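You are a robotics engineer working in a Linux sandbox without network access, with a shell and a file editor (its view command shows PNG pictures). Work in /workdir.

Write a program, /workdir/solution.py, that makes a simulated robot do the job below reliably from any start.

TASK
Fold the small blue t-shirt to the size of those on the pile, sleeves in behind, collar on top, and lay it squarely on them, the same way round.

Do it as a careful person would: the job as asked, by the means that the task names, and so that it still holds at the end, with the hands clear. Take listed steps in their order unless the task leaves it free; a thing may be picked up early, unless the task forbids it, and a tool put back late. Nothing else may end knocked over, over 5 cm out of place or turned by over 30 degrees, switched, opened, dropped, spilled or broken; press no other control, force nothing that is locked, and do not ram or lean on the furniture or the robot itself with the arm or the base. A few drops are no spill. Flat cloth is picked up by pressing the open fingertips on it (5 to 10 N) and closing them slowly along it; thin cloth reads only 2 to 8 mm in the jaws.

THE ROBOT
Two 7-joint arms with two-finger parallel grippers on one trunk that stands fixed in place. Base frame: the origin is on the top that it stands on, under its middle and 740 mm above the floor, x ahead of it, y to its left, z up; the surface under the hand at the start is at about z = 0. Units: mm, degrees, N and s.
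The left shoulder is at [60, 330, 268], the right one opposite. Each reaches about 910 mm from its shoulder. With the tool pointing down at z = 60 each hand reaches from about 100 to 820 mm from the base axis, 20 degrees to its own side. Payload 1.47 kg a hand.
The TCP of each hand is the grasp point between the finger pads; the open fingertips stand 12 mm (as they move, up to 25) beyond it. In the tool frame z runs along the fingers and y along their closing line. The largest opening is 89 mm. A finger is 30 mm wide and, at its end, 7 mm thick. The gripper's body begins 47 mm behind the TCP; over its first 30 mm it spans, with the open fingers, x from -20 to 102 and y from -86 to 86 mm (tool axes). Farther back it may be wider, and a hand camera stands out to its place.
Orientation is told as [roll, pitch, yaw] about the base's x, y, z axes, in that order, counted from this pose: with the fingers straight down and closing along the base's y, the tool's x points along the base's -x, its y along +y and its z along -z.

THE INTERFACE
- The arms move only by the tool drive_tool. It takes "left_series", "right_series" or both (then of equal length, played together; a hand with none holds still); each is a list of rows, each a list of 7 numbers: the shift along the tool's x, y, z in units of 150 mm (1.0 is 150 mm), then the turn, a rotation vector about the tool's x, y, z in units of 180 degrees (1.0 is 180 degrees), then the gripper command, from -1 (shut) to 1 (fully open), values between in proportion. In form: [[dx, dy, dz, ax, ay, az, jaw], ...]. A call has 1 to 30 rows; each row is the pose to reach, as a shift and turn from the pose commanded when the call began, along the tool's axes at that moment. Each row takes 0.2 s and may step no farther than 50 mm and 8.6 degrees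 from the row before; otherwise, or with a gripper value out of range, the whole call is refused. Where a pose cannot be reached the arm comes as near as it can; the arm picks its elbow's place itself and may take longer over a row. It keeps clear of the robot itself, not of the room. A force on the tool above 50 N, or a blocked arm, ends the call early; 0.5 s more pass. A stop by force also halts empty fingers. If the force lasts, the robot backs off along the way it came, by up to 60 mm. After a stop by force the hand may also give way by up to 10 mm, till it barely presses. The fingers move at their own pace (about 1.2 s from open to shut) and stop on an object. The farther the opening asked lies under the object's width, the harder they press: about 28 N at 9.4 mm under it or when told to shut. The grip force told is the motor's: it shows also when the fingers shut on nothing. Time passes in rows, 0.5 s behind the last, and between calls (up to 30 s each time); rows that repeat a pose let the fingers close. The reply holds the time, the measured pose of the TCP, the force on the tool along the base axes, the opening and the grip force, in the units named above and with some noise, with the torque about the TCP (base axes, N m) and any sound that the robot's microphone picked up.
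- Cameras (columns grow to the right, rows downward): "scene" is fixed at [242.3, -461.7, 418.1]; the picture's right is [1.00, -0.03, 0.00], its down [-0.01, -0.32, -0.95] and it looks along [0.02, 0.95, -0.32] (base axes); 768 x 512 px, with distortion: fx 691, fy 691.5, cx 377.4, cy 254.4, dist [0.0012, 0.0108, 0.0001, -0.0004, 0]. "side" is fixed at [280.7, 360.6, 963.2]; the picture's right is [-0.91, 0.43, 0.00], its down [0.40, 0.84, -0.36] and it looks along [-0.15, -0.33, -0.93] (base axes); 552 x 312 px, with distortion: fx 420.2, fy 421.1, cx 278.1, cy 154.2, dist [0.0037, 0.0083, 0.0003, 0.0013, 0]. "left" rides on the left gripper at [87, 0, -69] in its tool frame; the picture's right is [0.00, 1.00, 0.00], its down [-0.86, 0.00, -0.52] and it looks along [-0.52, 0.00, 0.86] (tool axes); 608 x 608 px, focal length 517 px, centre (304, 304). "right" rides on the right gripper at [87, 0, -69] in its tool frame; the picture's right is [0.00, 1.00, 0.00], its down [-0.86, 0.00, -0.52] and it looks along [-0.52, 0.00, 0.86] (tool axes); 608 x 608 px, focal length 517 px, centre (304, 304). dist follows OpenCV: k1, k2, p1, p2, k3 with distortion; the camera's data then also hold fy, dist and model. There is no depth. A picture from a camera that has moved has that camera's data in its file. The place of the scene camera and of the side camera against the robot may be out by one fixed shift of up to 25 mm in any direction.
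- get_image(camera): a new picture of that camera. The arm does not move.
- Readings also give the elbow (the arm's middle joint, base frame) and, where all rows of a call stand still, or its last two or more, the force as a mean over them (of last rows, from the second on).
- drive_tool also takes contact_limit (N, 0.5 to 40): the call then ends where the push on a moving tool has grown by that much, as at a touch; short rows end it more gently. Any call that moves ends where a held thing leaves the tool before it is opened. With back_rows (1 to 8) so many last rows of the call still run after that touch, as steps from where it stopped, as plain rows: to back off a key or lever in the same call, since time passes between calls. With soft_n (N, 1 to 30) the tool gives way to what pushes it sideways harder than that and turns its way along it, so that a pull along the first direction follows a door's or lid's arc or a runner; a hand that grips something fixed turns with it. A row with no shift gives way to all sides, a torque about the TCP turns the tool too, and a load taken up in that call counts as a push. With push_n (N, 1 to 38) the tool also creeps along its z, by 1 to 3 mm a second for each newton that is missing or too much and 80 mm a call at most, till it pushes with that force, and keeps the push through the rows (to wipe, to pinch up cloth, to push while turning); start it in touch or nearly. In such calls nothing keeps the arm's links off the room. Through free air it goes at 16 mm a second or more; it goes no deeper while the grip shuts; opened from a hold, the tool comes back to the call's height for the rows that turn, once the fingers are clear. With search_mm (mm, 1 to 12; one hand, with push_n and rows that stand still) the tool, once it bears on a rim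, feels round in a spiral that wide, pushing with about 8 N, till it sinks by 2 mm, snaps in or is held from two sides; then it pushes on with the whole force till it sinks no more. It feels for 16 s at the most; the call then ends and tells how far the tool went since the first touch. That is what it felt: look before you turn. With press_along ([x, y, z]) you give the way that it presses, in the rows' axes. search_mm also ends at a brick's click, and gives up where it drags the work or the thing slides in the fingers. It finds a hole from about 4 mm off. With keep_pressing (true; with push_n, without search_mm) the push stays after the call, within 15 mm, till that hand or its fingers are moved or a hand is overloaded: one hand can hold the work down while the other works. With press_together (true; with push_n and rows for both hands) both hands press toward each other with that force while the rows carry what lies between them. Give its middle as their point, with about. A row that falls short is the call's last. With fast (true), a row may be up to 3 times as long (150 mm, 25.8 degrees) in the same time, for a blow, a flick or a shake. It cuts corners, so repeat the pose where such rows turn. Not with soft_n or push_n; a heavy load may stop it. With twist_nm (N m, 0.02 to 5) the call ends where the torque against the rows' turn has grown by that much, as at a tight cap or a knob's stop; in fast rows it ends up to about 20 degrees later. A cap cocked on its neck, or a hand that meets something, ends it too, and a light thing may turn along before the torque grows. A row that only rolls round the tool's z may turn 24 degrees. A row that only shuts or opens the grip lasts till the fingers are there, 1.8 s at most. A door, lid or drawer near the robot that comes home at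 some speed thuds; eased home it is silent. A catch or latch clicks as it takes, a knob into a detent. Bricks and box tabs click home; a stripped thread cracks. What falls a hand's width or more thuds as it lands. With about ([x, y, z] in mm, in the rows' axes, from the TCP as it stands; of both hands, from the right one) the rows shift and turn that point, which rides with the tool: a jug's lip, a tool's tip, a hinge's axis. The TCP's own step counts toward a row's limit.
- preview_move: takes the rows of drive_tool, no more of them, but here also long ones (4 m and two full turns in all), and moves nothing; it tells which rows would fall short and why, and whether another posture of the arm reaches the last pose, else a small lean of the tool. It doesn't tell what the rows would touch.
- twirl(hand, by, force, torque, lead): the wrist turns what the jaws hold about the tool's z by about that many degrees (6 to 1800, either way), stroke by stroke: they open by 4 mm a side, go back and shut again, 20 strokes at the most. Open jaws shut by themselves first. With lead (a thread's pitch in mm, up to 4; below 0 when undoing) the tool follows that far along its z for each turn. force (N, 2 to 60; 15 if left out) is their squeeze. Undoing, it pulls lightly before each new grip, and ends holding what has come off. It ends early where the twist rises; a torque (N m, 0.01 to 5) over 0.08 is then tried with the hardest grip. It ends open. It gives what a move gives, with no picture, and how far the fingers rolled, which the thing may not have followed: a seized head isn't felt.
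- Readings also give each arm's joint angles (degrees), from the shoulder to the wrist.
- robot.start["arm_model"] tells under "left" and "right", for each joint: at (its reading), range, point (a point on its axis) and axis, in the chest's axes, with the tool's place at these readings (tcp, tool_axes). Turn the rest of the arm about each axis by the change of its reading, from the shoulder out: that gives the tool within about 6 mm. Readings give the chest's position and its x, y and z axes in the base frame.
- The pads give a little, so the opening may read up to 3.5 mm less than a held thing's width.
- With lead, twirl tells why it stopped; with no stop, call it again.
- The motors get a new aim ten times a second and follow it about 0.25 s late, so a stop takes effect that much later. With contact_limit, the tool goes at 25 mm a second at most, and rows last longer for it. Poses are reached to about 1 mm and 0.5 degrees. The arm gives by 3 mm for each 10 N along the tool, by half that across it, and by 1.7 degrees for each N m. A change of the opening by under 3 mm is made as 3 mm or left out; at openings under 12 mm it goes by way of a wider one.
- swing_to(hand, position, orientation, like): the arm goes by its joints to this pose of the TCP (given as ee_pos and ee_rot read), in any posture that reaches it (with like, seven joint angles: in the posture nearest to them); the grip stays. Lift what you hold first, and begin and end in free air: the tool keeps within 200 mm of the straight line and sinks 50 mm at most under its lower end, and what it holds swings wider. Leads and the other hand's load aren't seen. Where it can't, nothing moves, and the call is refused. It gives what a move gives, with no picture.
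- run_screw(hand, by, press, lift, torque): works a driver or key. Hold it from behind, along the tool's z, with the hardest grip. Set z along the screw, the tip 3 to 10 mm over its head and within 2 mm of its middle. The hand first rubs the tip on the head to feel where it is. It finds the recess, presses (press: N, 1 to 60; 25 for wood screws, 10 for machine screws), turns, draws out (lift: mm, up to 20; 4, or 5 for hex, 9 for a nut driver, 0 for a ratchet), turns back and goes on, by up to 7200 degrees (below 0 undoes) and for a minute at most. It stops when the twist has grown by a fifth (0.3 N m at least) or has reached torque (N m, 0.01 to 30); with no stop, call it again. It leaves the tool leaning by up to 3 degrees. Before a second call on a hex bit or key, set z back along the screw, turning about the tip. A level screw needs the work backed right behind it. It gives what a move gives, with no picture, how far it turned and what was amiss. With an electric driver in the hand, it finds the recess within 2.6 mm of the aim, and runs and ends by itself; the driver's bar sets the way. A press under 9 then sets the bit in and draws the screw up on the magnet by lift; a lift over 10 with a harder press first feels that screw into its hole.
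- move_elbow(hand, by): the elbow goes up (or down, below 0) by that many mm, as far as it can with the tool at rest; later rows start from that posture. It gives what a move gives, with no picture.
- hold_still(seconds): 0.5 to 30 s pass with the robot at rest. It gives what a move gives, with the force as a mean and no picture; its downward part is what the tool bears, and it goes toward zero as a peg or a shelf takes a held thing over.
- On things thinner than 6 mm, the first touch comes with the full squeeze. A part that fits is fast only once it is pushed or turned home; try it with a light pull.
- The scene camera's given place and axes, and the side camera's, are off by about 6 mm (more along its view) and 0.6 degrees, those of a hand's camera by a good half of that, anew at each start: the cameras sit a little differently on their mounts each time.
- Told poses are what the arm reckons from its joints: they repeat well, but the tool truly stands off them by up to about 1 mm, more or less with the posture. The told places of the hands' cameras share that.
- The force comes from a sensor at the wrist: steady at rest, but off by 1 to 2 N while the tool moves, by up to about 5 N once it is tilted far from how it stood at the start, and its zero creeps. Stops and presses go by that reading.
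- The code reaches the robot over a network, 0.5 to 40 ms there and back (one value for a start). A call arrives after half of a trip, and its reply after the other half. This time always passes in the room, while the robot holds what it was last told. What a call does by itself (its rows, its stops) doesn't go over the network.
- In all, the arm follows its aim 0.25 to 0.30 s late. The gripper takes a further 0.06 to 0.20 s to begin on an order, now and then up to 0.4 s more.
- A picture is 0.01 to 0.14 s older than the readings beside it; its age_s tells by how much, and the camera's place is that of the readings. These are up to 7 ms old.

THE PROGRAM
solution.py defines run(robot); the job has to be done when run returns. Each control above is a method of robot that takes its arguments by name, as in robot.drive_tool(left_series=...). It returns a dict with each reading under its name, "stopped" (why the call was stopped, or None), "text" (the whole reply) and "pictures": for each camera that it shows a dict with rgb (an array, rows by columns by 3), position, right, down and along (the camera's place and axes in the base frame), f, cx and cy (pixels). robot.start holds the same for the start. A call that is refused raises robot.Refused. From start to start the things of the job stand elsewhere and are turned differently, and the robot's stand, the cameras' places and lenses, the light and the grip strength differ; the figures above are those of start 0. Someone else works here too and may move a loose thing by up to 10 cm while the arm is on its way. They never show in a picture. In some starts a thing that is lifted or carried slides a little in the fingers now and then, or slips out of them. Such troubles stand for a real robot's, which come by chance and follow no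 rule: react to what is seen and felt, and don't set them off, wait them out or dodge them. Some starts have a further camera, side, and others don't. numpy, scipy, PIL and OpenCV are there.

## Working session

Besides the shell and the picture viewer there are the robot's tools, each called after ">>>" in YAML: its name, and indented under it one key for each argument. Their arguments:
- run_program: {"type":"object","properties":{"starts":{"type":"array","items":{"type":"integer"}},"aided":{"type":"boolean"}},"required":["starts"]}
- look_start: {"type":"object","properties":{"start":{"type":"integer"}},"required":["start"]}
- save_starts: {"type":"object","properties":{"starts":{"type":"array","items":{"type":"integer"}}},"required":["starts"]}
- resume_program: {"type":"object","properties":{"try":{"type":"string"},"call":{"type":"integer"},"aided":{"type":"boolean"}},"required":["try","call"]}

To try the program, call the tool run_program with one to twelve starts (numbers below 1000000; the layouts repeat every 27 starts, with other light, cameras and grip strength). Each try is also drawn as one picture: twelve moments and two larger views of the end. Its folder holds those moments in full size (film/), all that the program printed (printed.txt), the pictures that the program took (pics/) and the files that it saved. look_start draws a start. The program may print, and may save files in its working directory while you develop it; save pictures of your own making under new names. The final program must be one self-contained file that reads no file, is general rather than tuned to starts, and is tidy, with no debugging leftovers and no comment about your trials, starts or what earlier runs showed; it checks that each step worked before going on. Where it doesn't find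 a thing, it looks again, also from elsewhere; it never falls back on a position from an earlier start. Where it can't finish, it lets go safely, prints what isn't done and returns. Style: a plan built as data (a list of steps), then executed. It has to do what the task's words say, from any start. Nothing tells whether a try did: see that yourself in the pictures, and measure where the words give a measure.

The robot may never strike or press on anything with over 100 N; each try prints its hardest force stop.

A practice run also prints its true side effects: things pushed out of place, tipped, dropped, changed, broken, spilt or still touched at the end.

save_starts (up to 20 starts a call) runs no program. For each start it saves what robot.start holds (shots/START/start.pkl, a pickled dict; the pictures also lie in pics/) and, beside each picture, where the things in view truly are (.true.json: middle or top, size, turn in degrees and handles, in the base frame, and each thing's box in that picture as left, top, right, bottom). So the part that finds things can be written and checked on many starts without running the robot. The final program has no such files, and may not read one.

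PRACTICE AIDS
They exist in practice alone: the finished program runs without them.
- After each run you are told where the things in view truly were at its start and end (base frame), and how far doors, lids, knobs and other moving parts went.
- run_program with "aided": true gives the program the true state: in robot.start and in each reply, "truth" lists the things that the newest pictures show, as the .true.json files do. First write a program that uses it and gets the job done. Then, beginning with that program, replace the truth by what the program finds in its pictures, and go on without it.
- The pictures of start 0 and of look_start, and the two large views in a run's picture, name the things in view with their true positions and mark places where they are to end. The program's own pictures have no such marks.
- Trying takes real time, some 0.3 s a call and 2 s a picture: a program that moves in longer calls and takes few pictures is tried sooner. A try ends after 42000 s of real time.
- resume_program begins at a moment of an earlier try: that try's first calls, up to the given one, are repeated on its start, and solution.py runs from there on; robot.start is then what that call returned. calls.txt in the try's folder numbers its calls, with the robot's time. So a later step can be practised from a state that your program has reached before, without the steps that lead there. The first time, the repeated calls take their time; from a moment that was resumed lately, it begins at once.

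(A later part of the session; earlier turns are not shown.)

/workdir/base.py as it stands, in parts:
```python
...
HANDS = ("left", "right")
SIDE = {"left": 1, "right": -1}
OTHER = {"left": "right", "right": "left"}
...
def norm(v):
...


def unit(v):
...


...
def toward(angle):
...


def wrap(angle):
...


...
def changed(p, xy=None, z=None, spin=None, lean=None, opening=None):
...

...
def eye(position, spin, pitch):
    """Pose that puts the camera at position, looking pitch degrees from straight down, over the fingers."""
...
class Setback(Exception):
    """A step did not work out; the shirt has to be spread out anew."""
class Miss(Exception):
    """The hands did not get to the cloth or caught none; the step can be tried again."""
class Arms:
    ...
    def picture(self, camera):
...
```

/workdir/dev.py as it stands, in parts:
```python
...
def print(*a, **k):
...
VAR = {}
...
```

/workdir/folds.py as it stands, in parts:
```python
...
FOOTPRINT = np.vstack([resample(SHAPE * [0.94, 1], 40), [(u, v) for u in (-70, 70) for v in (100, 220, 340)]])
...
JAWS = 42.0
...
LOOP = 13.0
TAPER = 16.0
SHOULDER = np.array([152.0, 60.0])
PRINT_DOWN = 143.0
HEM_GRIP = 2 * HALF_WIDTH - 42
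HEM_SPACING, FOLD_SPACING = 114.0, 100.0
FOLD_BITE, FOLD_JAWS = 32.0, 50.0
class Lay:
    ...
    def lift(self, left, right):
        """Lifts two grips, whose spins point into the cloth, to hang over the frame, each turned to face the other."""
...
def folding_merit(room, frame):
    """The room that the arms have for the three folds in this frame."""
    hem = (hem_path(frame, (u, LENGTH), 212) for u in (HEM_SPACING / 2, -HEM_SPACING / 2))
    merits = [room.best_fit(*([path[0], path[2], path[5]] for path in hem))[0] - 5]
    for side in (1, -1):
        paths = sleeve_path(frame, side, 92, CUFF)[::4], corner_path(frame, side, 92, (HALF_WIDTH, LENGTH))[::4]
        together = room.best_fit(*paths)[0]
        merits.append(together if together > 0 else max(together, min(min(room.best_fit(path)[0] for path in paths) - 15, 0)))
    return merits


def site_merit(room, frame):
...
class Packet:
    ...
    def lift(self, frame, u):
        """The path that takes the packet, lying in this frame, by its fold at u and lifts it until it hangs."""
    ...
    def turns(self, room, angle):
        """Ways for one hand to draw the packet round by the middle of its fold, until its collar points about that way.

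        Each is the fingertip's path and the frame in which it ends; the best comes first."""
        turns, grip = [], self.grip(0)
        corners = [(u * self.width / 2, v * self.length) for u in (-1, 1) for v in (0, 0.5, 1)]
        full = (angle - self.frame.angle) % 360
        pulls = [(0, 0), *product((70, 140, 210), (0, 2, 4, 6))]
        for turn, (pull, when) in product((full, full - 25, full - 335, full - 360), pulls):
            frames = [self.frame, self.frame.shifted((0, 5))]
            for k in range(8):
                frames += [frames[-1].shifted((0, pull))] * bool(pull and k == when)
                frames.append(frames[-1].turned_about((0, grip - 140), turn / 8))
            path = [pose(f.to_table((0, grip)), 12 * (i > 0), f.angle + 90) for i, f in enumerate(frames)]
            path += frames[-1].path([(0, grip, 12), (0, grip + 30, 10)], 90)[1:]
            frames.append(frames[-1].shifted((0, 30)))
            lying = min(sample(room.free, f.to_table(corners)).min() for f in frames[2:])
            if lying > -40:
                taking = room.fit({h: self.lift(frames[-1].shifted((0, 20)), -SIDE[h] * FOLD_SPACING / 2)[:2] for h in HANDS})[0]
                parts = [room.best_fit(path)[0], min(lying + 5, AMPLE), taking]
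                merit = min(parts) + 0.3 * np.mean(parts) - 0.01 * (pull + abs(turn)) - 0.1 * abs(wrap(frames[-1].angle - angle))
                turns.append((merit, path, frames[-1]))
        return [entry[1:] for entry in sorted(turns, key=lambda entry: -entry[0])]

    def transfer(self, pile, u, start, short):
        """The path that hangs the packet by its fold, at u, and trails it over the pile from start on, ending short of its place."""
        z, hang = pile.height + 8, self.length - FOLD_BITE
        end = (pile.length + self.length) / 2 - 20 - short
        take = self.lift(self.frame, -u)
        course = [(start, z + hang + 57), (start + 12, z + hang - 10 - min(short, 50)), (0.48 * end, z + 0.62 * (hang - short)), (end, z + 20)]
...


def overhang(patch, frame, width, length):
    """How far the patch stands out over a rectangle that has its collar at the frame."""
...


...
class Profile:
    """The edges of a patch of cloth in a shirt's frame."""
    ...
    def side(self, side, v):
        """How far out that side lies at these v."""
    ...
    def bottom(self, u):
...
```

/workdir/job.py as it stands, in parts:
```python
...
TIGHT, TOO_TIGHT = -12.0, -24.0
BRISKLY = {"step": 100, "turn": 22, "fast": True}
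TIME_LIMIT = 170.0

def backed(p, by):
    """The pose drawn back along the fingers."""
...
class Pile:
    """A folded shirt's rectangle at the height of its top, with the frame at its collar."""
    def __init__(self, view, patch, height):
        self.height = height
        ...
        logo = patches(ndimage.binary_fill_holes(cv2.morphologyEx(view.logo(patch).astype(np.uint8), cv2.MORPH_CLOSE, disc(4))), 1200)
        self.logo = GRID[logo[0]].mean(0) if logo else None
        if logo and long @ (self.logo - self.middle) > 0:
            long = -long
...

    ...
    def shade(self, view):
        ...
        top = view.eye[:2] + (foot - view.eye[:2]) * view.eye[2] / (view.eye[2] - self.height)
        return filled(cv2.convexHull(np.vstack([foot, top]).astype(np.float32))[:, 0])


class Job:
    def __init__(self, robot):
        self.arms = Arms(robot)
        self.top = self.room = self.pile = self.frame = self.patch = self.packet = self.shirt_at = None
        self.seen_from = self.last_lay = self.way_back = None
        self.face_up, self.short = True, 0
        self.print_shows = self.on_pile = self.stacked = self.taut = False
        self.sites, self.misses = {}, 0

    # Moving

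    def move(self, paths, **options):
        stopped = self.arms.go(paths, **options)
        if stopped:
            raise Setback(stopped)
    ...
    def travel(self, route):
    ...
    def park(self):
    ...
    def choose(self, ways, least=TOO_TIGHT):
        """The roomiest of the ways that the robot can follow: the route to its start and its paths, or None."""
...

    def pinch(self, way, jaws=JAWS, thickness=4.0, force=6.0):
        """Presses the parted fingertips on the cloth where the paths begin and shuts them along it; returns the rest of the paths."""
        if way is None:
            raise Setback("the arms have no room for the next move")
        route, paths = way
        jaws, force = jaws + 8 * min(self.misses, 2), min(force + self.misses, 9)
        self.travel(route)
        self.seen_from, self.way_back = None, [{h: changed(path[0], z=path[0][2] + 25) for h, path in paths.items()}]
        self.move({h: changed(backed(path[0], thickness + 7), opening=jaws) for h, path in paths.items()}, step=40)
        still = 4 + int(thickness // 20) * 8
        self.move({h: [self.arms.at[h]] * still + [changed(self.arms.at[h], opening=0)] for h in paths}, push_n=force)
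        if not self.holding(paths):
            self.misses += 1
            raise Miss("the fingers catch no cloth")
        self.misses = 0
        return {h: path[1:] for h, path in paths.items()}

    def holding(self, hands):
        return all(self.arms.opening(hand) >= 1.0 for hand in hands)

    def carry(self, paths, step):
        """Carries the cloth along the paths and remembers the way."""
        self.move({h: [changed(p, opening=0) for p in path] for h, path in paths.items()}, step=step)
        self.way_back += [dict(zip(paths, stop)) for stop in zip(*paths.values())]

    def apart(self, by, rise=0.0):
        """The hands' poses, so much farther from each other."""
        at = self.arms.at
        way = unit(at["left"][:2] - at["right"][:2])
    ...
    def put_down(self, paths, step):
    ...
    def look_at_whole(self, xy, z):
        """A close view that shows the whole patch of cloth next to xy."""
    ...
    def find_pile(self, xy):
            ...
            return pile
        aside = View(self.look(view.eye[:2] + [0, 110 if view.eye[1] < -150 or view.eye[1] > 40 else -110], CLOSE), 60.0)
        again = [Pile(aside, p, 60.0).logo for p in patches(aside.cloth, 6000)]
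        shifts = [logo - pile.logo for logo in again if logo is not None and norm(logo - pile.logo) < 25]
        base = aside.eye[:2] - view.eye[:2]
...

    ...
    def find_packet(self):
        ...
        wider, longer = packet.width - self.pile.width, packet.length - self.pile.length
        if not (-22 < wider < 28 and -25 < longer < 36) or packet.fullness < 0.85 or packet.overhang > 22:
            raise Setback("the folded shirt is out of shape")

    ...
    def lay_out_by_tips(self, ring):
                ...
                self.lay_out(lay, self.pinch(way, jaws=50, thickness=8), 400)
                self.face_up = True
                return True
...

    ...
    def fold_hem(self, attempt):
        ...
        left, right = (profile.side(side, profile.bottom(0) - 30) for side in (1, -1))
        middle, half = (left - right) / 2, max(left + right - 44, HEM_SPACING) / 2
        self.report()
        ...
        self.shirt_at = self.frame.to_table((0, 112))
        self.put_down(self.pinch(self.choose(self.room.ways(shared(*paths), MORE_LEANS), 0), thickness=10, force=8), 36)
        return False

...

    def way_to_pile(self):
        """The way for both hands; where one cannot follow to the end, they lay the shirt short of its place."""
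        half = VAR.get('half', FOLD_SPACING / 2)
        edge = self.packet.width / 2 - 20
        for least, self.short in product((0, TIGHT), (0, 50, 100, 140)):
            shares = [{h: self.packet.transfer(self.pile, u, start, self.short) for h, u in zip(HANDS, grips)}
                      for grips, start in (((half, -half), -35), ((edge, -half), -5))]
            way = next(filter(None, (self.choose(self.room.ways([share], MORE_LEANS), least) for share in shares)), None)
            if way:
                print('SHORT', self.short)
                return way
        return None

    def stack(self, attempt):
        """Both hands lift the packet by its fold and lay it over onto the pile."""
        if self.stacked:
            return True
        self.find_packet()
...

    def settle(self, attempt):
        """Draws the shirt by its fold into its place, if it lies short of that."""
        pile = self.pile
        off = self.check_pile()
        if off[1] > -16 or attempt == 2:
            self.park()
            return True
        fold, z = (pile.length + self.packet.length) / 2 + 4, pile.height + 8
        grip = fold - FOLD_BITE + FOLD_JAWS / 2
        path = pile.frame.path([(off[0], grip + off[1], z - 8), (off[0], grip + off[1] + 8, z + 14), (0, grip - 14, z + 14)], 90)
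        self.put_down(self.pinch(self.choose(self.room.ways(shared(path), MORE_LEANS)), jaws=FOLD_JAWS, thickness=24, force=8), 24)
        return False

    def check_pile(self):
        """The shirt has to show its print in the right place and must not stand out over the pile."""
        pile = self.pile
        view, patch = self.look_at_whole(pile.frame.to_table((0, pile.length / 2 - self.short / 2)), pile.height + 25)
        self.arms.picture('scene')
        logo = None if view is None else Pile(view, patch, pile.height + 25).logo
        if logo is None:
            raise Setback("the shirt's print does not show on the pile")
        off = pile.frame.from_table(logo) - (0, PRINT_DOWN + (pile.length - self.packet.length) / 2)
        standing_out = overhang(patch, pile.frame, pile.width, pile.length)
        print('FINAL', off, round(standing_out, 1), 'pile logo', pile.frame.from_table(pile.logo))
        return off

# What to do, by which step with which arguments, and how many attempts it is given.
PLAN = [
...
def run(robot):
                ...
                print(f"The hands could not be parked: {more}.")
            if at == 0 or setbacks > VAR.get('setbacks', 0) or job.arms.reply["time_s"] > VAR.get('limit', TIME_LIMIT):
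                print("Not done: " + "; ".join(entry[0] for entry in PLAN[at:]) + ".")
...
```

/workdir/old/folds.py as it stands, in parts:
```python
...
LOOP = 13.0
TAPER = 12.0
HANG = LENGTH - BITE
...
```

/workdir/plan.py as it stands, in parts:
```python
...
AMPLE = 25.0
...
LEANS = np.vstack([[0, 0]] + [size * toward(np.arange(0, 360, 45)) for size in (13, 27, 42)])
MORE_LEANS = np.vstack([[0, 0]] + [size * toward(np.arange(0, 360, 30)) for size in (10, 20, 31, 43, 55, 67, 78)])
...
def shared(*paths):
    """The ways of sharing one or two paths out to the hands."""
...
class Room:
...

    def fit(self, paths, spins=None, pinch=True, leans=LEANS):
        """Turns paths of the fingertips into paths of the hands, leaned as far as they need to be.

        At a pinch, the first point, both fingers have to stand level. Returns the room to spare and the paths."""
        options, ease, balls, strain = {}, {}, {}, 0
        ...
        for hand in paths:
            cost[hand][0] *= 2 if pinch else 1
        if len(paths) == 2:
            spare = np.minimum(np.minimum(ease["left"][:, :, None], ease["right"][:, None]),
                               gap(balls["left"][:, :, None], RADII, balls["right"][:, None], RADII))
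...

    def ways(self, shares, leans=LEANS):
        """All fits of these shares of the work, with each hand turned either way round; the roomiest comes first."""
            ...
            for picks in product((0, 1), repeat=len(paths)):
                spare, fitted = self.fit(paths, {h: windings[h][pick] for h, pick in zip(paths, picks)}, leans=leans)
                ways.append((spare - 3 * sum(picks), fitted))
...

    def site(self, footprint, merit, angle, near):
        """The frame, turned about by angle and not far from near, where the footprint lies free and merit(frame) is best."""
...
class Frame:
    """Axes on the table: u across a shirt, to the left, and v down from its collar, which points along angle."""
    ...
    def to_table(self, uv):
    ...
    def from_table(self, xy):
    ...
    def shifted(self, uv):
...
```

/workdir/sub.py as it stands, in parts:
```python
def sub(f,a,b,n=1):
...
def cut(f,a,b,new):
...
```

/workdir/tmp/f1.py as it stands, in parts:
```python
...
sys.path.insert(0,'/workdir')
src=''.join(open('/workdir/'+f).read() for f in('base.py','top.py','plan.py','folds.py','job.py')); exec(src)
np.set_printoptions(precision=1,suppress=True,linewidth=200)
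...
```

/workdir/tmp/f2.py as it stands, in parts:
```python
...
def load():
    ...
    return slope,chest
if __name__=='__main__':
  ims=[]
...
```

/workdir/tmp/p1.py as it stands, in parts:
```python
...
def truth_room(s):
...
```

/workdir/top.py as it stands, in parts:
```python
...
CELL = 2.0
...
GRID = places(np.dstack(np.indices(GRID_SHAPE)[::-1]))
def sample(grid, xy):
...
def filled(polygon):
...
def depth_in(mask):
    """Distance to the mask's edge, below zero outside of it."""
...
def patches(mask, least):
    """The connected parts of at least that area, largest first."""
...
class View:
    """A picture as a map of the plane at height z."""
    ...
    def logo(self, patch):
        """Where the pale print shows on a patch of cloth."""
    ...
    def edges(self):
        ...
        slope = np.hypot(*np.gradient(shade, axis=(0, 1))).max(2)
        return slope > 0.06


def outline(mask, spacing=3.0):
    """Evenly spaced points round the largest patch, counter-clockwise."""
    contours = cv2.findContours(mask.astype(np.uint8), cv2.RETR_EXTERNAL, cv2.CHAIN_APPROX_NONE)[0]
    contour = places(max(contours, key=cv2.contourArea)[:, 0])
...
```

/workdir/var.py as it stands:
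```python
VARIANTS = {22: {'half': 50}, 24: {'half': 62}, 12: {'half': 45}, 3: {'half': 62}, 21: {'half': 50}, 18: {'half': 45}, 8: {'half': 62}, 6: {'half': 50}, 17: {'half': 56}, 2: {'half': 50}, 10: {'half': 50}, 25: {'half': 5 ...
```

View /workdir/tmp/s.png

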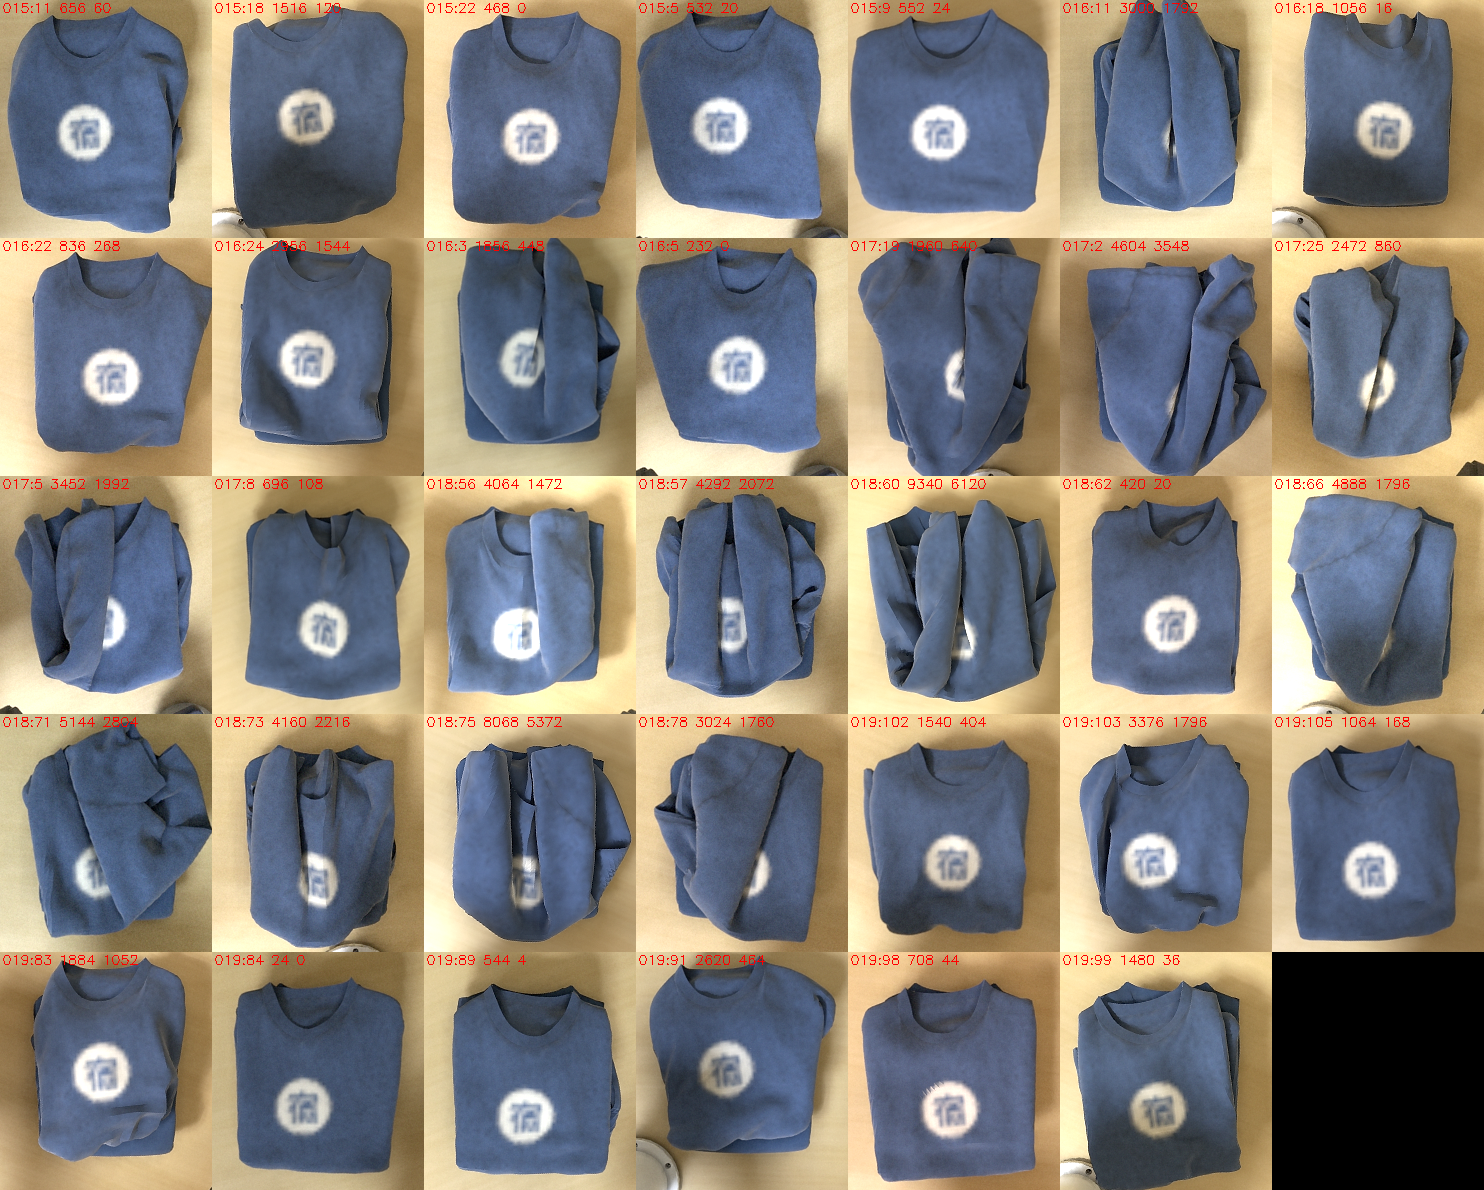

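```bash
cd /workdir && mkdir -p old8 && cp base.py top.py plan.py folds.py job.py var.py old8/ && cat sub.py && cat > tmp/e20.py <<'E'
import sys; sys.path.insert(0,'/workdir')
from sub import sub, cut
sub('folds.py','TAPER = 16.0','TAPER = 12.0')
sub('folds.py','HEM_SPACING, FOLD_SPACING = 114.0, 100.0','SPACING = 116.0')
sub('folds.py','(HEM_SPACING / 2, -HEM_SPACING / 2)','(SPACING / 2, -SPACING / 2)')
sub('folds.py','-SIDE[h] * FOLD_SPACING / 2','-SIDE[h] * SPACING / 2')
sub('job.py','max(left + right - 44, HEM_SPACING)','max(left + right - 48, SPACING - 2)')
cut('folds.py','    def transfer(self, pile','def overhang','''    def transfer(self, pile, hand, slant, short):
        """The path that hangs the packet by its fold and trails it over the pile, ending short of its place.

        All the way the fingers point by slant toward the other hand."""
        u = SIDE[hand] * max(self.width - 54, SPACING) / 2
        z, hang = pile.height + 12, self.length - FOLD_BITE
        start, end = -35 + min(short, 30), (pile.length + self.length) / 2 - 30 - short
        take = self.lift(self.frame, -u)
        course = [(start, z + hang + 53), (start + 12, z + hang - 14 - min(short, 50)), (0.48 * end, z + 0.62 * (hang - short)), (end, z + 20)]
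        give = pile.frame.path([(u, v, height) for v, height in course], 90)
        path = take + [changed(p, spin=take[0][3] + wrap(pile.frame.angle - self.frame.angle - 180)) for p in give]
        return [changed(p, lean=SIDE[hand] * slant * toward(p[3])) for p in path]


''')
sub('plan.py','def fit(self, paths, spins=None, pinch=True, leans=LEANS):','def fit(self, paths, spins=None, pinch=True, leans=LEANS, twisting=0.0):')
sub('plan.py','''At a pinch, the first point, both fingers have to stand level. Returns the room to spare and the paths."""''','''At a pinch, the first point, both fingers have to stand level; twisting is the price of a degree of lean along the
        pinched fold at the end. Returns the room to spare and the paths."""''')
sub('plan.py','''            cost[hand][0] *= 2 if pinch else 1
''','''            cost[hand][0] *= 2 if pinch else 1
            cost[hand][-2:] += twisting * np.abs(leans @ toward(paths[hand][-1][3]))
''')
sub('plan.py','def ways(self, shares, leans=LEANS):','def ways(self, shares, **options):')
sub('plan.py','zip(paths, picks)}, leans=leans)','zip(paths, picks)}, **options)')
sub('job.py','self.room.ways(shared(*paths), MORE_LEANS), 0)','self.room.ways(shared(*paths), leans=MORE_LEANS), 0)')
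cut('job.py','    def pinch(self, way','    def holding','''    def pinch(self, way, jaws=JAWS, thickness=4.0, force=6.0):
        """Takes the cloth where the paths begin and returns the rest of them; a hand that misses while the other holds tries farther in."""
        if way is None:
            raise Setback("the arms have no room for the next move")
        route, paths = way
        jaws, force = jaws + 8 * min(self.misses, 2), min(force + self.misses, 9)
        grips = {h: path[0] for h, path in paths.items()}
        self.travel(route)
        self.seen_from, self.way_back = None, [{h: changed(grip, z=grip[2] + 25) for h, grip in grips.items()}]
        self.gather({h: [changed(backed(grip, thickness + 7), opening=jaws)] for h, grip in grips.items()}, thickness, force)
        for hand, grip in grips.items():
            if len(grips) == 2 and not self.holding([hand]) and self.holding([OTHER[hand]]):
                print('AGAIN', hand)
                above = backed(changed(grip, xy=grip[:2] + 5 * unit(grips[OTHER[hand]][:2] - grip[:2])), thickness + 9)
                self.gather({hand: [above, changed(above, opening=jaws + 14)]}, thickness, min(force + 1, 9))
        if not self.holding(paths):
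            self.misses += 1
            raise Miss("the fingers catch no cloth")
        self.misses = 0
        return {h: path[1:] for h, path in paths.items()}

    def gather(self, approach, thickness, force):
        """Presses the parted fingertips on the cloth and shuts them along it."""
        self.move(approach, step=40)
        still = 4 + int(thickness // 20) * 8
        self.move({h: [self.arms.at[h]] * still + [changed(self.arms.at[h], opening=0)] for h in approach}, push_n=force)

''')
sub('job.py','[0, 110 if view.eye[1] < -150 or view.eye[1] > 40 else -110]','[0, 160 if view.eye[1] < -150 or view.eye[1] > 40 else -160]')
sub('job.py','norm(logo - pile.logo) < 25]','norm(logo - pile.logo) < 35]')
sub('job.py','''        self.logo = GRID[logo[0]].mean(0) if logo else None
''','''        self.print = logo[0] if logo else None
        self.logo = GRID[logo[0]].mean(0) if logo else None
''')
sub('job.py','if not (-22 < wider < 28 and -25 < longer < 36) or packet.fullness < 0.85 or packet.overhang > 22:','if not (-20 < wider < 27 and -20 < longer < 30) or packet.fullness < 0.87 or packet.overhang > 15:')
cut('job.py','    def way_to_pile(self):','    def stack(self','''    def way_to_pile(self):
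        """The way for both hands; where one cannot follow to the end, they lay the shirt short of its place."""
        slants = [dict(zip(HANDS, pair)) for pair in ((0, 0), (20, 0), (0, 20), (40, 0), (0, 40))]
        for least, self.short in product((VAR.get('least', 3), TIGHT), VAR.get('shorts', (0, 45, 85, 125))):
            ways = []
            for slant in slants:
                share = {h: self.packet.transfer(self.pile, h, slant[h], self.short) for h in HANDS}
                ways += [(spare - 0.2 * sum(slant.values()), paths) for spare, paths in self.room.ways([share], leans=MORE_LEANS, twisting=0.4)]
                if max(way[0] for way in ways) > 14:
                    break
            way = self.choose(sorted(ways, key=lambda way: -way[0]), least)
            if way:
                print('SHORT', self.short)
                return way
        return None

''')
cut('job.py','    def settle(self, attempt):','# What to do','''    def settle(self, attempt):
        """Draws the shirt by its fold into its place if it lies short of that, and checks how it lies."""
        pile = self.pile
        view, patch = self.look_at_whole(pile.frame.to_table((0, pile.length / 2 - self.short / 2)), pile.height + 25)
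        self.arms.picture('scene')
        shirt = None if view is None else Pile(view, patch, pile.height + 25)
        if shirt is None or shirt.logo is None:
            raise Setback("the shirt's print does not show on the pile")
        aside, along = pile.frame.from_table(shirt.logo) - (0, PRINT_DOWN + (pile.length - self.packet.length) / 2)
        print('OFF', round(aside), round(along))
        if along > -18 or attempt == 2:
            fault = pile.fault(view, patch, shirt.print, (aside, along))
            if fault:
                raise Setback(fault)
            self.park()
            return True
        grip, z = (pile.length + self.packet.length) / 2 + 4 - FOLD_BITE + FOLD_JAWS / 2, pile.height + 12
        path = pile.frame.path([(aside, grip + along, z), (aside, grip + along + 6, z + 12), (0, grip - 16, z + 14)], 90)
        self.short = 0
        self.put_down(self.pinch(self.choose(self.room.ways(shared(path), leans=MORE_LEANS, twisting=0.4)), jaws=FOLD_JAWS, thickness=20, force=8), 24)
        return False


''')
sub('job.py','''        return filled(cv2.convexHull(np.vstack([foot, top]).astype(np.float32))[:, 0])
''','''        return filled(cv2.convexHull(np.vstack([foot, top]).astype(np.float32))[:, 0])

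    def fault(self, view, patch, its_print, offset):
        """What is wrong with a shirt that has been laid on the pile, or None."""
        profile, down, across = Profile(patch, self.frame), np.arange(44, self.length - 20, 4), np.arange(-64, 65, 4)
        edges = [profile.side(1, down) - self.width / 2, profile.side(-1, down) - self.width / 2, profile.bottom(across) - self.length]
        u, v = np.moveaxis(self.frame.shifted(offset).from_table(GRID), -1, 0)
        chest = (depth_in(patch) > 20) & (depth_in(its_print) < -9) & (np.abs(u) < 68) & (v > 80) & (v < 190)
        print('FINAL print', round(its_print.sum() / self.print.sum(), 2), 'creases', (view.creases() & chest).sum() * 4, 'over', round(overhang(patch, self.frame, self.width, self.length), 1), [(round(np.median(e)), round(e.max())) for e in edges])
        faults = {
            "the shirt is creased": its_print.sum() < 0.85 * self.print.sum() or (view.creases() & chest).sum() * CELL ** 2 > 500,
            "the shirt lies askew on the pile": np.abs(offset).max() > 23 or overhang(patch, self.frame, self.width, self.length) > 24,
            "the shirt is too wide": np.median(edges[0]) + np.median(edges[1]) > 25,
            "a part of the shirt sticks out": max(edge.max() - max(np.median(edge), 0) for edge in edges) > 15,
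        }
        return next((fault for fault, found in faults.items() if found), None)
''')
sub('top.py','''        return slope > 0.06
''','''        return slope > 0.06

    def creases(self):
        shade = np.log(cv2.GaussianBlur(self.rgb.sum(2).astype(np.float32), (0, 0), 1.2) + 20)
        return np.hypot(*np.gradient(shade)) > 0.05
''')
sub('job.py',"TIME_LIMIT = 170.0","TIME_LIMIT = 320.0")
sub('job.py',"VAR.get('setbacks', 0)","VAR.get('setbacks', 2)")
E
python3 tmp/e20.py && echo 'VARIANTS = {}' > var.py && ./mk.sh base.py top.py plan.py folds.py job.py var.py && grep -n "SPACING" *.py | grep -v "^solution\|^old" ; cat > tmp/f3.py <<'E'
exec(open('/workdir/tmp/f2.py').read().split("if __name__")[0])
for n,pile,P0,P in load():
    z=pile.height+25; view=View(P,z); patch=min(patches(view.cloth,6000),key=lambda p:norm(GRID[p].mean(0)-pile.middle))
    v0=View(P0,pile.height); p0=min(patches(v0.cloth,6000),key=lambda p:norm(GRID[p].mean(0)-pile.middle)); pile=Pile(v0,p0,pile.height)
    s=Pile(view,patch,z); print(n,end=' ')
    if s.logo is None: print('no logo'); continue
    print('    ->',pile.fault(view,patch,s.print,pile.frame.from_table(s.logo)-(0,143)))
E
python3 tmp/f3.py 2>/dev/null | tr -d '\n' | sed 's/\(0[12][0-9]:\)/\n\1/g'
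```

```text
def sub(f,a,b,n=1):
    s=open(f).read(); assert s.count(a)>=1,(f,a); assert n==0 or s.count(a)==n,(f,a,s.count(a)); open(f,'w').write(s.replace(a,b))
def cut(f,a,b,new):
    s=open(f).read(); i=s.index(a); j=s.index(b,i); open(f,'w').write(s[:i]+new+s[j:])
folds.py:18:SPACING = 116.0
folds.py:95:    hem = (hem_path(frame, (u, LENGTH), 212) for u in (SPACING / 2, -SPACING / 2))
folds.py:147:                taking = room.fit({h: self.lift(frames[-1].shifted((0, 20)), -SIDE[h] * SPACING / 2)[:2] for h in HANDS})[0]
folds.py:157:        u = SIDE[hand] * max(self.width - 54, SPACING) / 2
job.py:479:        middle, half = (left - right) / 2, max(left + right - 48, SPACING - 2) / 2

015:11 FINAL print 0.89 creases 0 over 25.4 [(21, 27), (-5, 5), (12, 26)]    -> the shirt lies askew on the pile
015:18 FINAL print 1.01 creases 8 over 22.2 [(12, 14), (7, 12), (13, 17)]    -> the shirt lies askew on the pile
015:22 FINAL print 0.98 creases 0 over 16.0 [(4, 9), (7, 15), (13, 15)]    -> None
015:5 FINAL print 0.92 creases 68 over 31.6 [(21, 33), (-1, 1), (1, 9)]    -> the shirt lies askew on the pile
015:9 FINAL print 0.92 creases 24 over 30.6 [(29, 33), (17, 19), (0, 2)]    -> the shirt lies askew on the pile
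016:11 no logo
016:18 FINAL print 1.05 creases 8 over 16.8 [(-5, -1), (-9, -5), (-9, -7)]    -> the shirt lies askew on the pile
016:22 FINAL print 1.01 creases 180 over 34.8 [(-5, -3), (11, 33), (1, 5)]    -> the shirt lies askew on the pile
016:24 FINAL print 0.95 creases 644 over 26.3 [(1, 3), (-7, -5), (-7, -5)]    -> the shirt is creased
016:3 FINAL print 0.74 creases 444 over 31.4 [(-9, -5), (3, 15), (-6, -4)]    -> the shirt is creased
016:5 FINAL print 0.97 creases 68 over 34.0 [(13, 33), (-5, -3), (-4, 4)]    -> the shirt lies askew on the pile
017:19 no logo
017:2 no logo
017:25 FINAL print 0.45 creases 772 over 14.2 [(-7, 11), (1, 15), (7, 11)]    -> the shirt is creased
017:5 no logo
017:8 FINAL print 0.81 creases 32 over 14.4 [(-7, -5), (5, 15), (12, 16)]    -> the shirt is creased
018:56 FINAL print 0.74 creases 1272 over 8.5 [(7, 9), (-9, -5), (5, 9)]    -> the shirt is creased
018:57 FINAL print 0.37 creases 1348 over 11.0 [(-1, 13), (-6, 7), (3, 11)]    -> the shirt is creased
018:60 no logo
018:62 FINAL print 0.93 creases 0 over 9.5 [(-2, 0), (-4, -2), (8, 10)]    -> None
018:66 no logo
018:71 FINAL print 0.37 creases 1828 over 31.5 [(-3, 9), (19, 33), (9, 15)]    -> the shirt is creased
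018:73 FINAL print 0.55 creases 1528 over 25.7 [(-7, -3), (-3, -1), (19, 27)]    -> the shirt is creased
018:75 no logo
018:78 no logo
019:102 FINAL print 0.91 creases 296 over 15.5 [(11, 17), (-7, -3), (8, 10)]    -> None
019:103 FINAL print 0.92 creases 1468 over 11.4 [(1, 13), (-1, 5), (5, 9)]    -> the shirt is creased
019:105 FINAL print 0.93 creases 116 over 18.3 [(11, 17), (-1, 5), (18, 20)]    -> None
019:83 FINAL print 0.99 creases 576 over 22.5 [(-6, -2), (-8, 2), (-8, -2)]    -> the shirt is creased
019:84 FINAL print 0.96 creases 0 over 10.5 [(5, 9), (5, 9), (11, 13)]    -> None
019:89 FINAL print 0.93 creases 12 over 14.5 [(-1, 1), (5, 15), (12, 12)]    -> None
019:91 FINAL print 0.9 creases 348 over 23.2 [(1, 21), (-4, 19), (-9, -7)]    -> the shirt lies askew on the pile
019:98 FINAL print 0.94 creases 24 over 19.5 [(12, 18), (2, 4), (14, 20)]    -> None
019:99 FINAL print 0.97 creases 36 over 30.9 [(13, 19), (-9, -5), (24, 32)]    -> the shirt lies askew on the pile
```

```bash
cd /workdir && (timeout 560 python3 tmp/t5.py 2 4 0 9 13 20 22 > tmp/o1.txt 2>&1 &  timeout 560 python3 tmp/t5.py 10 25 5 11 16 23 18 > tmp/o2.txt 2>&1; wait); cut -c1-250 tmp/o1.txt tmp/o2.txt; for k in 2 10 4 25 0 5 9 11 13 16 23 20 22 18; do echo "$k $(grep -B1 ^SHORT tmp/log$k.txt | tr '\n' ' ' | cut -c1-240)"; done
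```

```text
2 cpu 48 sim 131 F:11 L:11.25 F:11 L:11.25 F:21 F:25 F:22 F:25 N:-28 N:2 F:7 F:print ['SITE [ 600.1 -116.4] -13 [19.2 16.8 22.8 25. ]']
4 cpu 51 sim 129 F:11 L:11.25 F:11 L:11.25 F:21 F:25 F:22 F:25 N:-13 F:5 F:print ['SITE [ 600.1 -116.4] -13 [19.2 16.8 22.8 25. ]']
0 cpu 78 sim 327 N:-22 N:-22 N:-22 N:-22 N:-22 N:-22 N:-22 N:-22 N:-22 N:-22 N:-22 N:-22 N:-27 N:-29 N:-28 F:25 N:-22 N:-22 N:-22 N:-25 N:-22 N:-22 N:-25 N:-22 N:-22 N:-22 N:-22 N:-22 N:-28 N:-28 N:-28 F:25 N:-22 N:-22 N:-22 N:-25 N:-22 N:-22 N:-25 N
9 cpu 42 sim 130 F:8 L:8.666 F:8 L:6.554 F:8 F:25 F:11 F:25 F:20 F:print ['SITE [468.6 296.9] 34 [16.1  6.2  6.7 23.8]']
13 cpu 42 sim 132 F:9 L:7.888 F:9 L:5.432 F:9 F:18 F:11 F:22 F:22 F:print ['SITE [470.5 294.2] 34 [16.6  6.2  8.2 17.5]']
20 cpu 43 sim 135 F:7 L:7.75 F:7 L:3.400 F:18 F:15 F:19 F:22 F:9 F:print ['SITE [675.4  -4.9] -18 [15.1 14.2 18.8 15. ]']
22 cpu 39 sim 131 F:12 L:11.5 F:12 L:11.5 F:25 F:20 F:22 F:25 F:17 F:print ['SITE [628.5   1.4] 0 [19.5 16.8 25.  18.8]']
10 cpu 47 sim 128 F:11 L:11.25 F:11 L:11.25 F:23 F:25 F:22 F:25 N:-14 F:3 F:print ['SITE [ 599.4 -117.4] -13 [19.2 16.8 22.8 25. ]']
25 cpu 47 sim 131 F:8 L:7.75 F:8 L:7.75 F:14 F:25 F:22 F:25 F:11 F:print ['SITE [ 652.  -104.3] -7 [15.8 15.9 24.4 25. ]']
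5 cpu 48 sim 130 F:4 L:4.0 F:4 L:4.0 N:-172 N:-171 N:-166 N:-165 F:20 F:9 F:10 F:22 F:10 F:print ['SITE [658.2 236.1] -18 [12.   5.   0.  13.4]']
11 cpu 47 sim 130 F:-9 L:-7.77 F:-9 L:2.001 N:-239 N:-237 N:-234 N:-231 F:19 F:-2 F:8 F:18 F:14 F:print ['SITE [651.5 283. ] -22 [-0.9  1.9  0.   0.3]']
16 cpu 48 sim 131 F:7 L:7.407 F:7 L:6.322 F:9 F:25 F:11 F:22 F:18 F:print ['SITE [470.7 296.4] 35 [14.8  6.2  8.3 25. ]']
23 cpu 44 sim 132 F:6 L:6.378 F:6 L:7.896 F:11 F:24 F:11 F:22 F:19 F:print ['SITE [474.8 294.5] 35 [13.8  6.2 10.  22.5]']
18 cpu 39 sim 128 F:12 L:11.5 F:12 L:11.5 F:25 F:25 F:22 F:25 F:6 F:print ['SITE [585.1   2.5] 0 [19.5 16.8 25.  25. ]']
2 FIT 7 0.0 {'left': [[599, 49, 28, -69, 14, -37, 0], [186, -484, 126, -69, -13, -53, 30]], 'right': [[647, -76, 24, -69, 0, 0, 0], [224, -613, 116, -69, 0, 0, 30]]} SHORT 85 
10 FIT 3 0.0 {'left': [[636, -7, 28, -89, 1, -40, 0], [178, -409, 127, -89, -42, -40, 30]], 'right': [[638, -138, 24, -89, 0, 0, 0], [170, -539, 120, -89, -10, 0, 30]]} SHORT 45 
4 FIT 5 0.0 {'left': [[578, -54, 24, 75, 0, -1, 0], [227, -430, 123, 75, 0, -31, 30]], 'right': [[548, -168, 24, -105, 0, 0, 0], [196, -556, 116, -105, 0, 0, 30]]} SHORT 45 
25 FIT 11 0.0 {'left': [[575, 58, 28, -67, 16, -37, 0], [224, -475, 125, -67, -2, -47, 30]], 'right': [[625, -64, 24, -67, 0, 0, 0], [269, -600, 116, -67, 0, 0, 30]]} SHORT 0 
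0 
5 FIT 10 0.0 {'left': [[645, 285, 28, 63, -9, -18, 0], [169, 119, 127, 63, -29, -18, 30]], 'right': [[587, 170, 26, 63, 5, 10, 0], [109, 7, 121, 63, -9, 5, 30]]} SHORT 0 
9 FIT 20 0.0 {'left': [[593, 252, 24, 69, -1, -1, 0], [351, -35, 116, 69, 0, 0, 30]], 'right': [[552, 144, 24, -111, 0, 0, 0], [314, -146, 120, -111, -9, 5, 30]]} SHORT 0 
11 FIT 14 0.0 {'left': [[571, 358, 24, 62, 0, 0, 0], [301, 18, 116, 87, 0, 0, 30]], 'right': [[510, 242, 28, 62, 19, 35, 0], [298, -113, 123, 87, -8, 40, 30]]} SHORT 0 
13 FIT 22 0.0 {'left': [[444, 285, 24, 107, 0, -1, 0], [320, -141, 116, 101, 0, 0, 30]], 'right': [[481, 172, 24, -73, 0, 0, 0], [355, -254, 116, -73, 0, 0, 30]]} SHORT 0 
16 FIT 18 0.0 {'left': [[435, 293, 24, 111, 1, -1, 0], [297, -163, 120, 97, -9, -5, 30]], 'right': [[477, 184, 24, -69, 0, 0, 0], [334, -274, 116, -69, 0, 0, 30]]} SHORT 0 
23 FIT 19 0.0 {'left': [[542, 242, 24, 79, 0, -1, 0], [364, -58, 116, 79, 0, 0, 30]], 'right': [[520, 127, 24, -101, 0, 0, 0], [338, -172, 120, -101, 10, 0, 30]]} SHORT 0 
20 FIT 9 0.0 {'left': [[647, 2, 28, 50, -13, -15, 0], [250, -81, 124, 25, -23, -17, 30]], 'right': [[566, -96, 26, 50, 4, 5, 0], [134, -133, 121, 25, 5, -9, 30]]} SHORT 0 
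22 FIT 17 0.0 {'left': [[566, 118, 28, -75, 11, -39, 0], [240, -348, 122, -75, 10, -39, 30]], 'right': [[600, -8, 24, -75, 0, 0, 0], [274, -475, 118, -75, 0, 0, 30]]} SHORT 0 
18 FIT 6 0.0 {'left': [[579, 132, 24, -65, 0, 0, 0], [179, -352, 128, -65, -37, -22, 30]], 'right': [[631, 15, 28, -65, -12, 27, 0], [213, -475, 126, -65, 0, 23, 30]]} SHORT 0 
```

```bash
cd /workdir && cat > tmp/e21.py <<'E'
import sys; sys.path.insert(0,'/workdir')
from sub import sub, cut
cut('job.py','    def way_to_pile(self):','    def stack(self','''    def way_to_pile(self):
        """The way for both hands, upright if they can; where one cannot follow to the end, they lay the shirt short of its place."""
        ways = []
        for short, slants in product((0, 45, 85, 125), ((0, 0), (20, 0), (0, 20), (40, 0), (0, 40))):
            price = VAR.get('short', 0.08) * short + VAR.get('slant', 0.15) * sum(slants)
            if all(way[0] < 10 - price for way in ways):
                share = {h: self.packet.transfer(self.pile, h, slant, short) for h, slant in zip(HANDS, slants)}
                ways += [(min(spare, 10) - price, paths) for spare, paths in self.room.ways([share], leans=MORE_LEANS, twisting=0.4)]
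                print('WAY', short, slants, round(ways[-4][0]))
        return self.choose(sorted(ways, key=lambda way: -way[0]), TIGHT - 8)

''')
sub('job.py','pile.frame.to_table((0, pile.length / 2 - self.short / 2))','pile.middle')
sub('job.py','        self.short = 0\n','')
sub('job.py','self.face_up, self.short = True, 0','self.face_up = True')
E
python3 tmp/e21.py; ./mk.sh base.py top.py plan.py folds.py job.py var.py; grep -E "^(SITE|HEM|SHOULD|TIPS|NOWAY|STATE|MERIT|PILE)" tmp/log0.txt | head -12; python3 - <<'E'
import cv2,numpy as np
ims=[cv2.resize(cv2.imread(f'/workdir/shots/{k}/pics/000_scene.png'),(600,400)) for k in (0,15)]
cv2.imwrite('/workdir/tmp/s.png',np.hstack(ims))
E
cat tmp/p1.py | head -30
```

```text
PILE [ 314.9 -106.8] 19.94675268327109 186.86685723323032 228.3590328244658 62.291367390529786 1.0080441344339348 wall 680.0
STATE 33656 0.3 up False [383.1  32. ] -48 misfit 41.03 sleeves -56.0
SITE [618.6 276.3] -5 [-14.3 -14.2  -2.5  25. ]
TIPS [259.8 283.6] [371.1  44.4]
NOWAY -22 inf
TIPS [259.8 283.6] [297.2  42.1]
NOWAY -22 inf
TIPS [371.1  44.4] [183.6 191.3]
NOWAY -22 inf
TIPS [259.8 283.6] [222.3  70.4]
NOWAY -22 inf
TIPS [297.2  42.1] [341.7 244.2]
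import sys,glob,pickle,time,json
exec(''.join(open('/workdir/'+f).read() for f in('base.py','top.py','plan.py','folds.py')))
np.set_printoptions(precision=0,suppress=True)
YB=dict(zip([0,1,2,3,4,5,6,7,8,9,10,11,12,13,14,15,16,17,18,19,20,21,22,23,24,25,26],[660,460,310,510,310,760,610,610,510,660,310,710,460,610,610,510,660,410,510,460,610,410,510,660,510,310,610]))
WALL={0:686,1:734,6:734,12:734,19:734,15:588}
def rect(c,l,w,a): return np.array(c)+np.array([turned([sx*l/2,sy*w/2],a) for sx,sy in((1,1),(1,-1),(-1,-1),(-1,1))])
def truth_room(s):
    T=json.load(open(f'/workdir/shots/{s}/pics/000_scene.true.json'))['things']
    for c in('left','right','side'):
        try: T+=json.load(open(f'/workdir/shots/{s}/pics/000_{c}.true.json'))['things']
        except: pass
    p=max((t for t in T if t['name'].startswith('folded')),key=lambda t:t['centre'][2]); yaw=[v for k,v in p.items() if 'yaw' in k or 'turn' in k][0]
    w=WALL.get(s,782); yb=YB[s]; X,Y=GRID[...,0],GRID[...,1]
    top=(X<w-12)&(X>0)&(Y<yb+110)&(Y>yb-1260)&~filled(rect((w-306,yb),260,210,0))&~filled(rect((w-61,yb+10),110,170,0))
    for b,r in(((60,330),72),((60,-330),72),((0,0),70)): top&=norm(GRID-b)>r
    pile=filled(rect(p['centre'][:2],239,199,yaw+90))
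    return Room(top,pile,62),Frame(np.array(p['centre'][:2])+114*toward(yaw+90),yaw+90),T[0]
if __name__=='__main__':
    FOOT=np.vstack([resample(SHAPE*[0.94,1],40),[(u,v) for u in(-70,70) for v in(100,220,340)]])
    for s in (0,5,7,9,11,13,15,16,23,26,2,8):
        room,pile,_=truth_room(s); t=time.time()
        f=room.site(FOOT,lambda f:folding_merit(room,f),np.arange(-90,91,15))
        print(s,f.origin,round(f.angle),'hem',f.to_table((0,445)),'foot',round(sample(room.free,f.to_table(FOOT)).min()),np.array(folding_merit(room,f)),round(time.time()-t,1))
```

View /workdir/tmp/s.png

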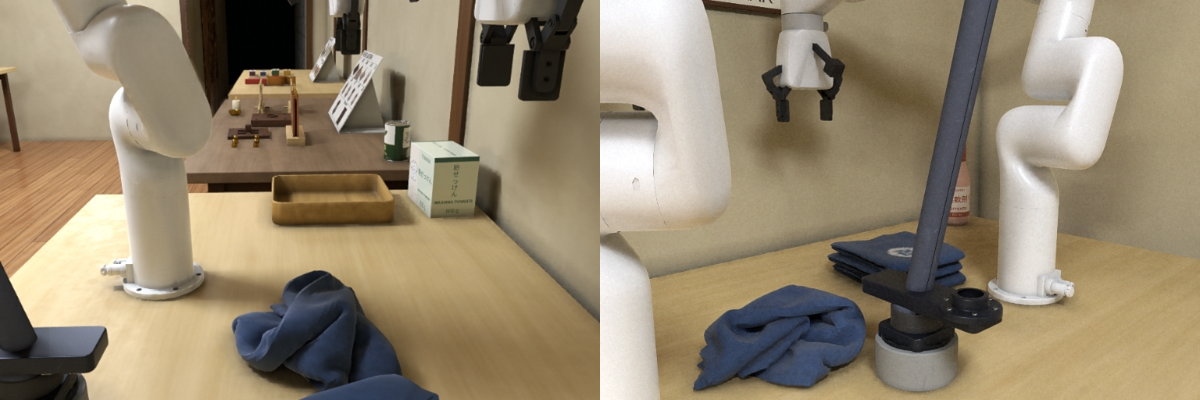

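```bash
cd /workdir && cat > tmp/p7.py <<'E'
exec(open('/workdir/tmp/p1.py').read().split("if __name__")[0])
from scipy.optimize import minimize
for s in map(int,sys.argv[1:]):
    room,pile,T=truth_room(s); print('layout',s,'pile',pile.to_table((0,114)),round(pile.angle),'wall',room.wall)
    mid=FOOTPRINT.mean(0)
    def parts(q):
        f=Frame(q[:2],q[2]).shifted(-mid); return np.r_[min(sample(room.free,f.to_table(FOOTPRINT)).min()+10,AMPLE),site_merit(room,f)],f
    t=time.time(); f=room.site(FOOTPRINT,lambda f:site_merit(room,f),0,np.array(T['centre'][:2])); print('  site()',f.origin,round(f.angle),parts(np.r_[f.to_table(mid),f.angle])[0],round(time.time()-t))
    rng=np.random.default_rng(1)
    for a in range(-90,91,15):
        C=np.array(list(product(range(150,600,20),range(-500,500,20))),float)
        fr=[(sample(room.free,Frame(c,a).shifted(-mid).to_table(FOOTPRINT)).min(),tuple(c)) for c in C]
        cs=[c for v,c in fr if v>-22]
        if not cs: print('  ',a,'none',round(max(fr)[0])); continue
        cs=[cs[i] for i in rng.permutation(len(cs))[:40]]
        w=lambda q:(lambda p:p.min()+0.1*p.mean())(parts(q)[0])
        best=max((w(np.r_[c,a]),tuple(c)) for c in cs); v,c=best; c=np.array(c)
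        for k in range(40):
            c2=c+rng.normal(size=2)*(15 if k<20 else 6); v2=w(np.r_[c2,a])
            if v2>v: v,c=v2,c2
        p,f=parts(np.r_[c,a]); print('  ',a,f.origin,'hem',f.to_table((0,440)),p)
E
(python3 tmp/p7.py 0 > tmp/o1.txt 2>&1 & python3 tmp/p7.py 15 > tmp/o2.txt 2>&1; wait); cat tmp/o1.txt tmp/o2.txt
```

```text
layout 0 pile [ 315. -107.] 20 wall 682.0
  site() [540.  49.] -51 [-3. -4.  3. -2. -2.] 37
   -90 [356.  -1.] hem [356. 439.] [ -0. -18. -78.  22.   9.]
   -75 [347.  23.] hem [234. 448.] [ -7. -21. -52.  19. -37.]
   -60 [500.  22.] hem [280. 403.] [ -4.  16.  -7.  -9. -11.]
   -45 [545.  77.] hem [234. 388.] [ 1. -2. -4.  0. -8.]
   -30 [574. 196.] hem [193. 416.] [ 13. -26. -25. -18.  -9.]
   -15 [605. 222.] hem [180. 336.] [ 25. -33. -29.   0. -26.]
   0 [631. 177.] hem [191. 177.] [ 21. -11. -14.  25.  -7.]
   15 [584. 291.] hem [159. 177.] [ 15. -17. -27. -15. -19.]
   30 [441. 250.] hem [60. 30.] [-12. -21. -20. -26. -17.]
   45 [418. 387.] hem [106.  76.] [  6. -36. -15.  -9. -42.]
   60 [337. 426.] hem [117.  45.] [-34. -63. -25. -55. -52.]
   75 [260. 463.] hem [146.  38.] [-48. -99. -25. -98. -16.]
   90 [352. 442.] hem [352.   2.] [ -1. -57. -56. -43. -48.]
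layout 15 pile [ 280. -231.] -9 wall 584.0
  site() [497. 175.] 18 [ 25. -11. -13.   1.  -2.] 35
   -90 [283. -43.] hem [283. 397.] [ 16.  -2. -28.   0. -26.]
   -75 [347. -95.] hem [233. 330.] [  2. -35. -26. -38. -37.]
   -60 [412. -95.] hem [192. 286.] [  8.  19. -31. -25.   6.]
   -45 [454. -39.] hem [143. 272.] [ 14. -19. -22.  -1. -23.]
   -30 [488.  28.] hem [107. 248.] [ 19. -54. -54. -18. -42.]
   -15 [512.  59.] hem [ 87. 173.] [  9. -40. -42. -13. -42.]
   0 [527.  92.] hem [87. 92.] [ 25.   4. -30. -18. -42.]
   15 [497. 139.] hem [72. 25.] [ 16.   5. -14.  14.   3.]
   30 [463. 271.] hem [82. 51.] [ 10. -14. -15. -10.  -1.]
   45 [443. 331.] hem [132.  20.] [  5. -11. -14. -13.  19.]
   60 [418. 352.] hem [198. -29.] [ 25. -43. -13. -42. -41.]
   75 [323. 326.] hem [209. -99.] [ -5. -12. -47. -34.   4.]
   90 [253. 381.] hem [253. -59.] [-28. -34. -31. -17.  19.]
```

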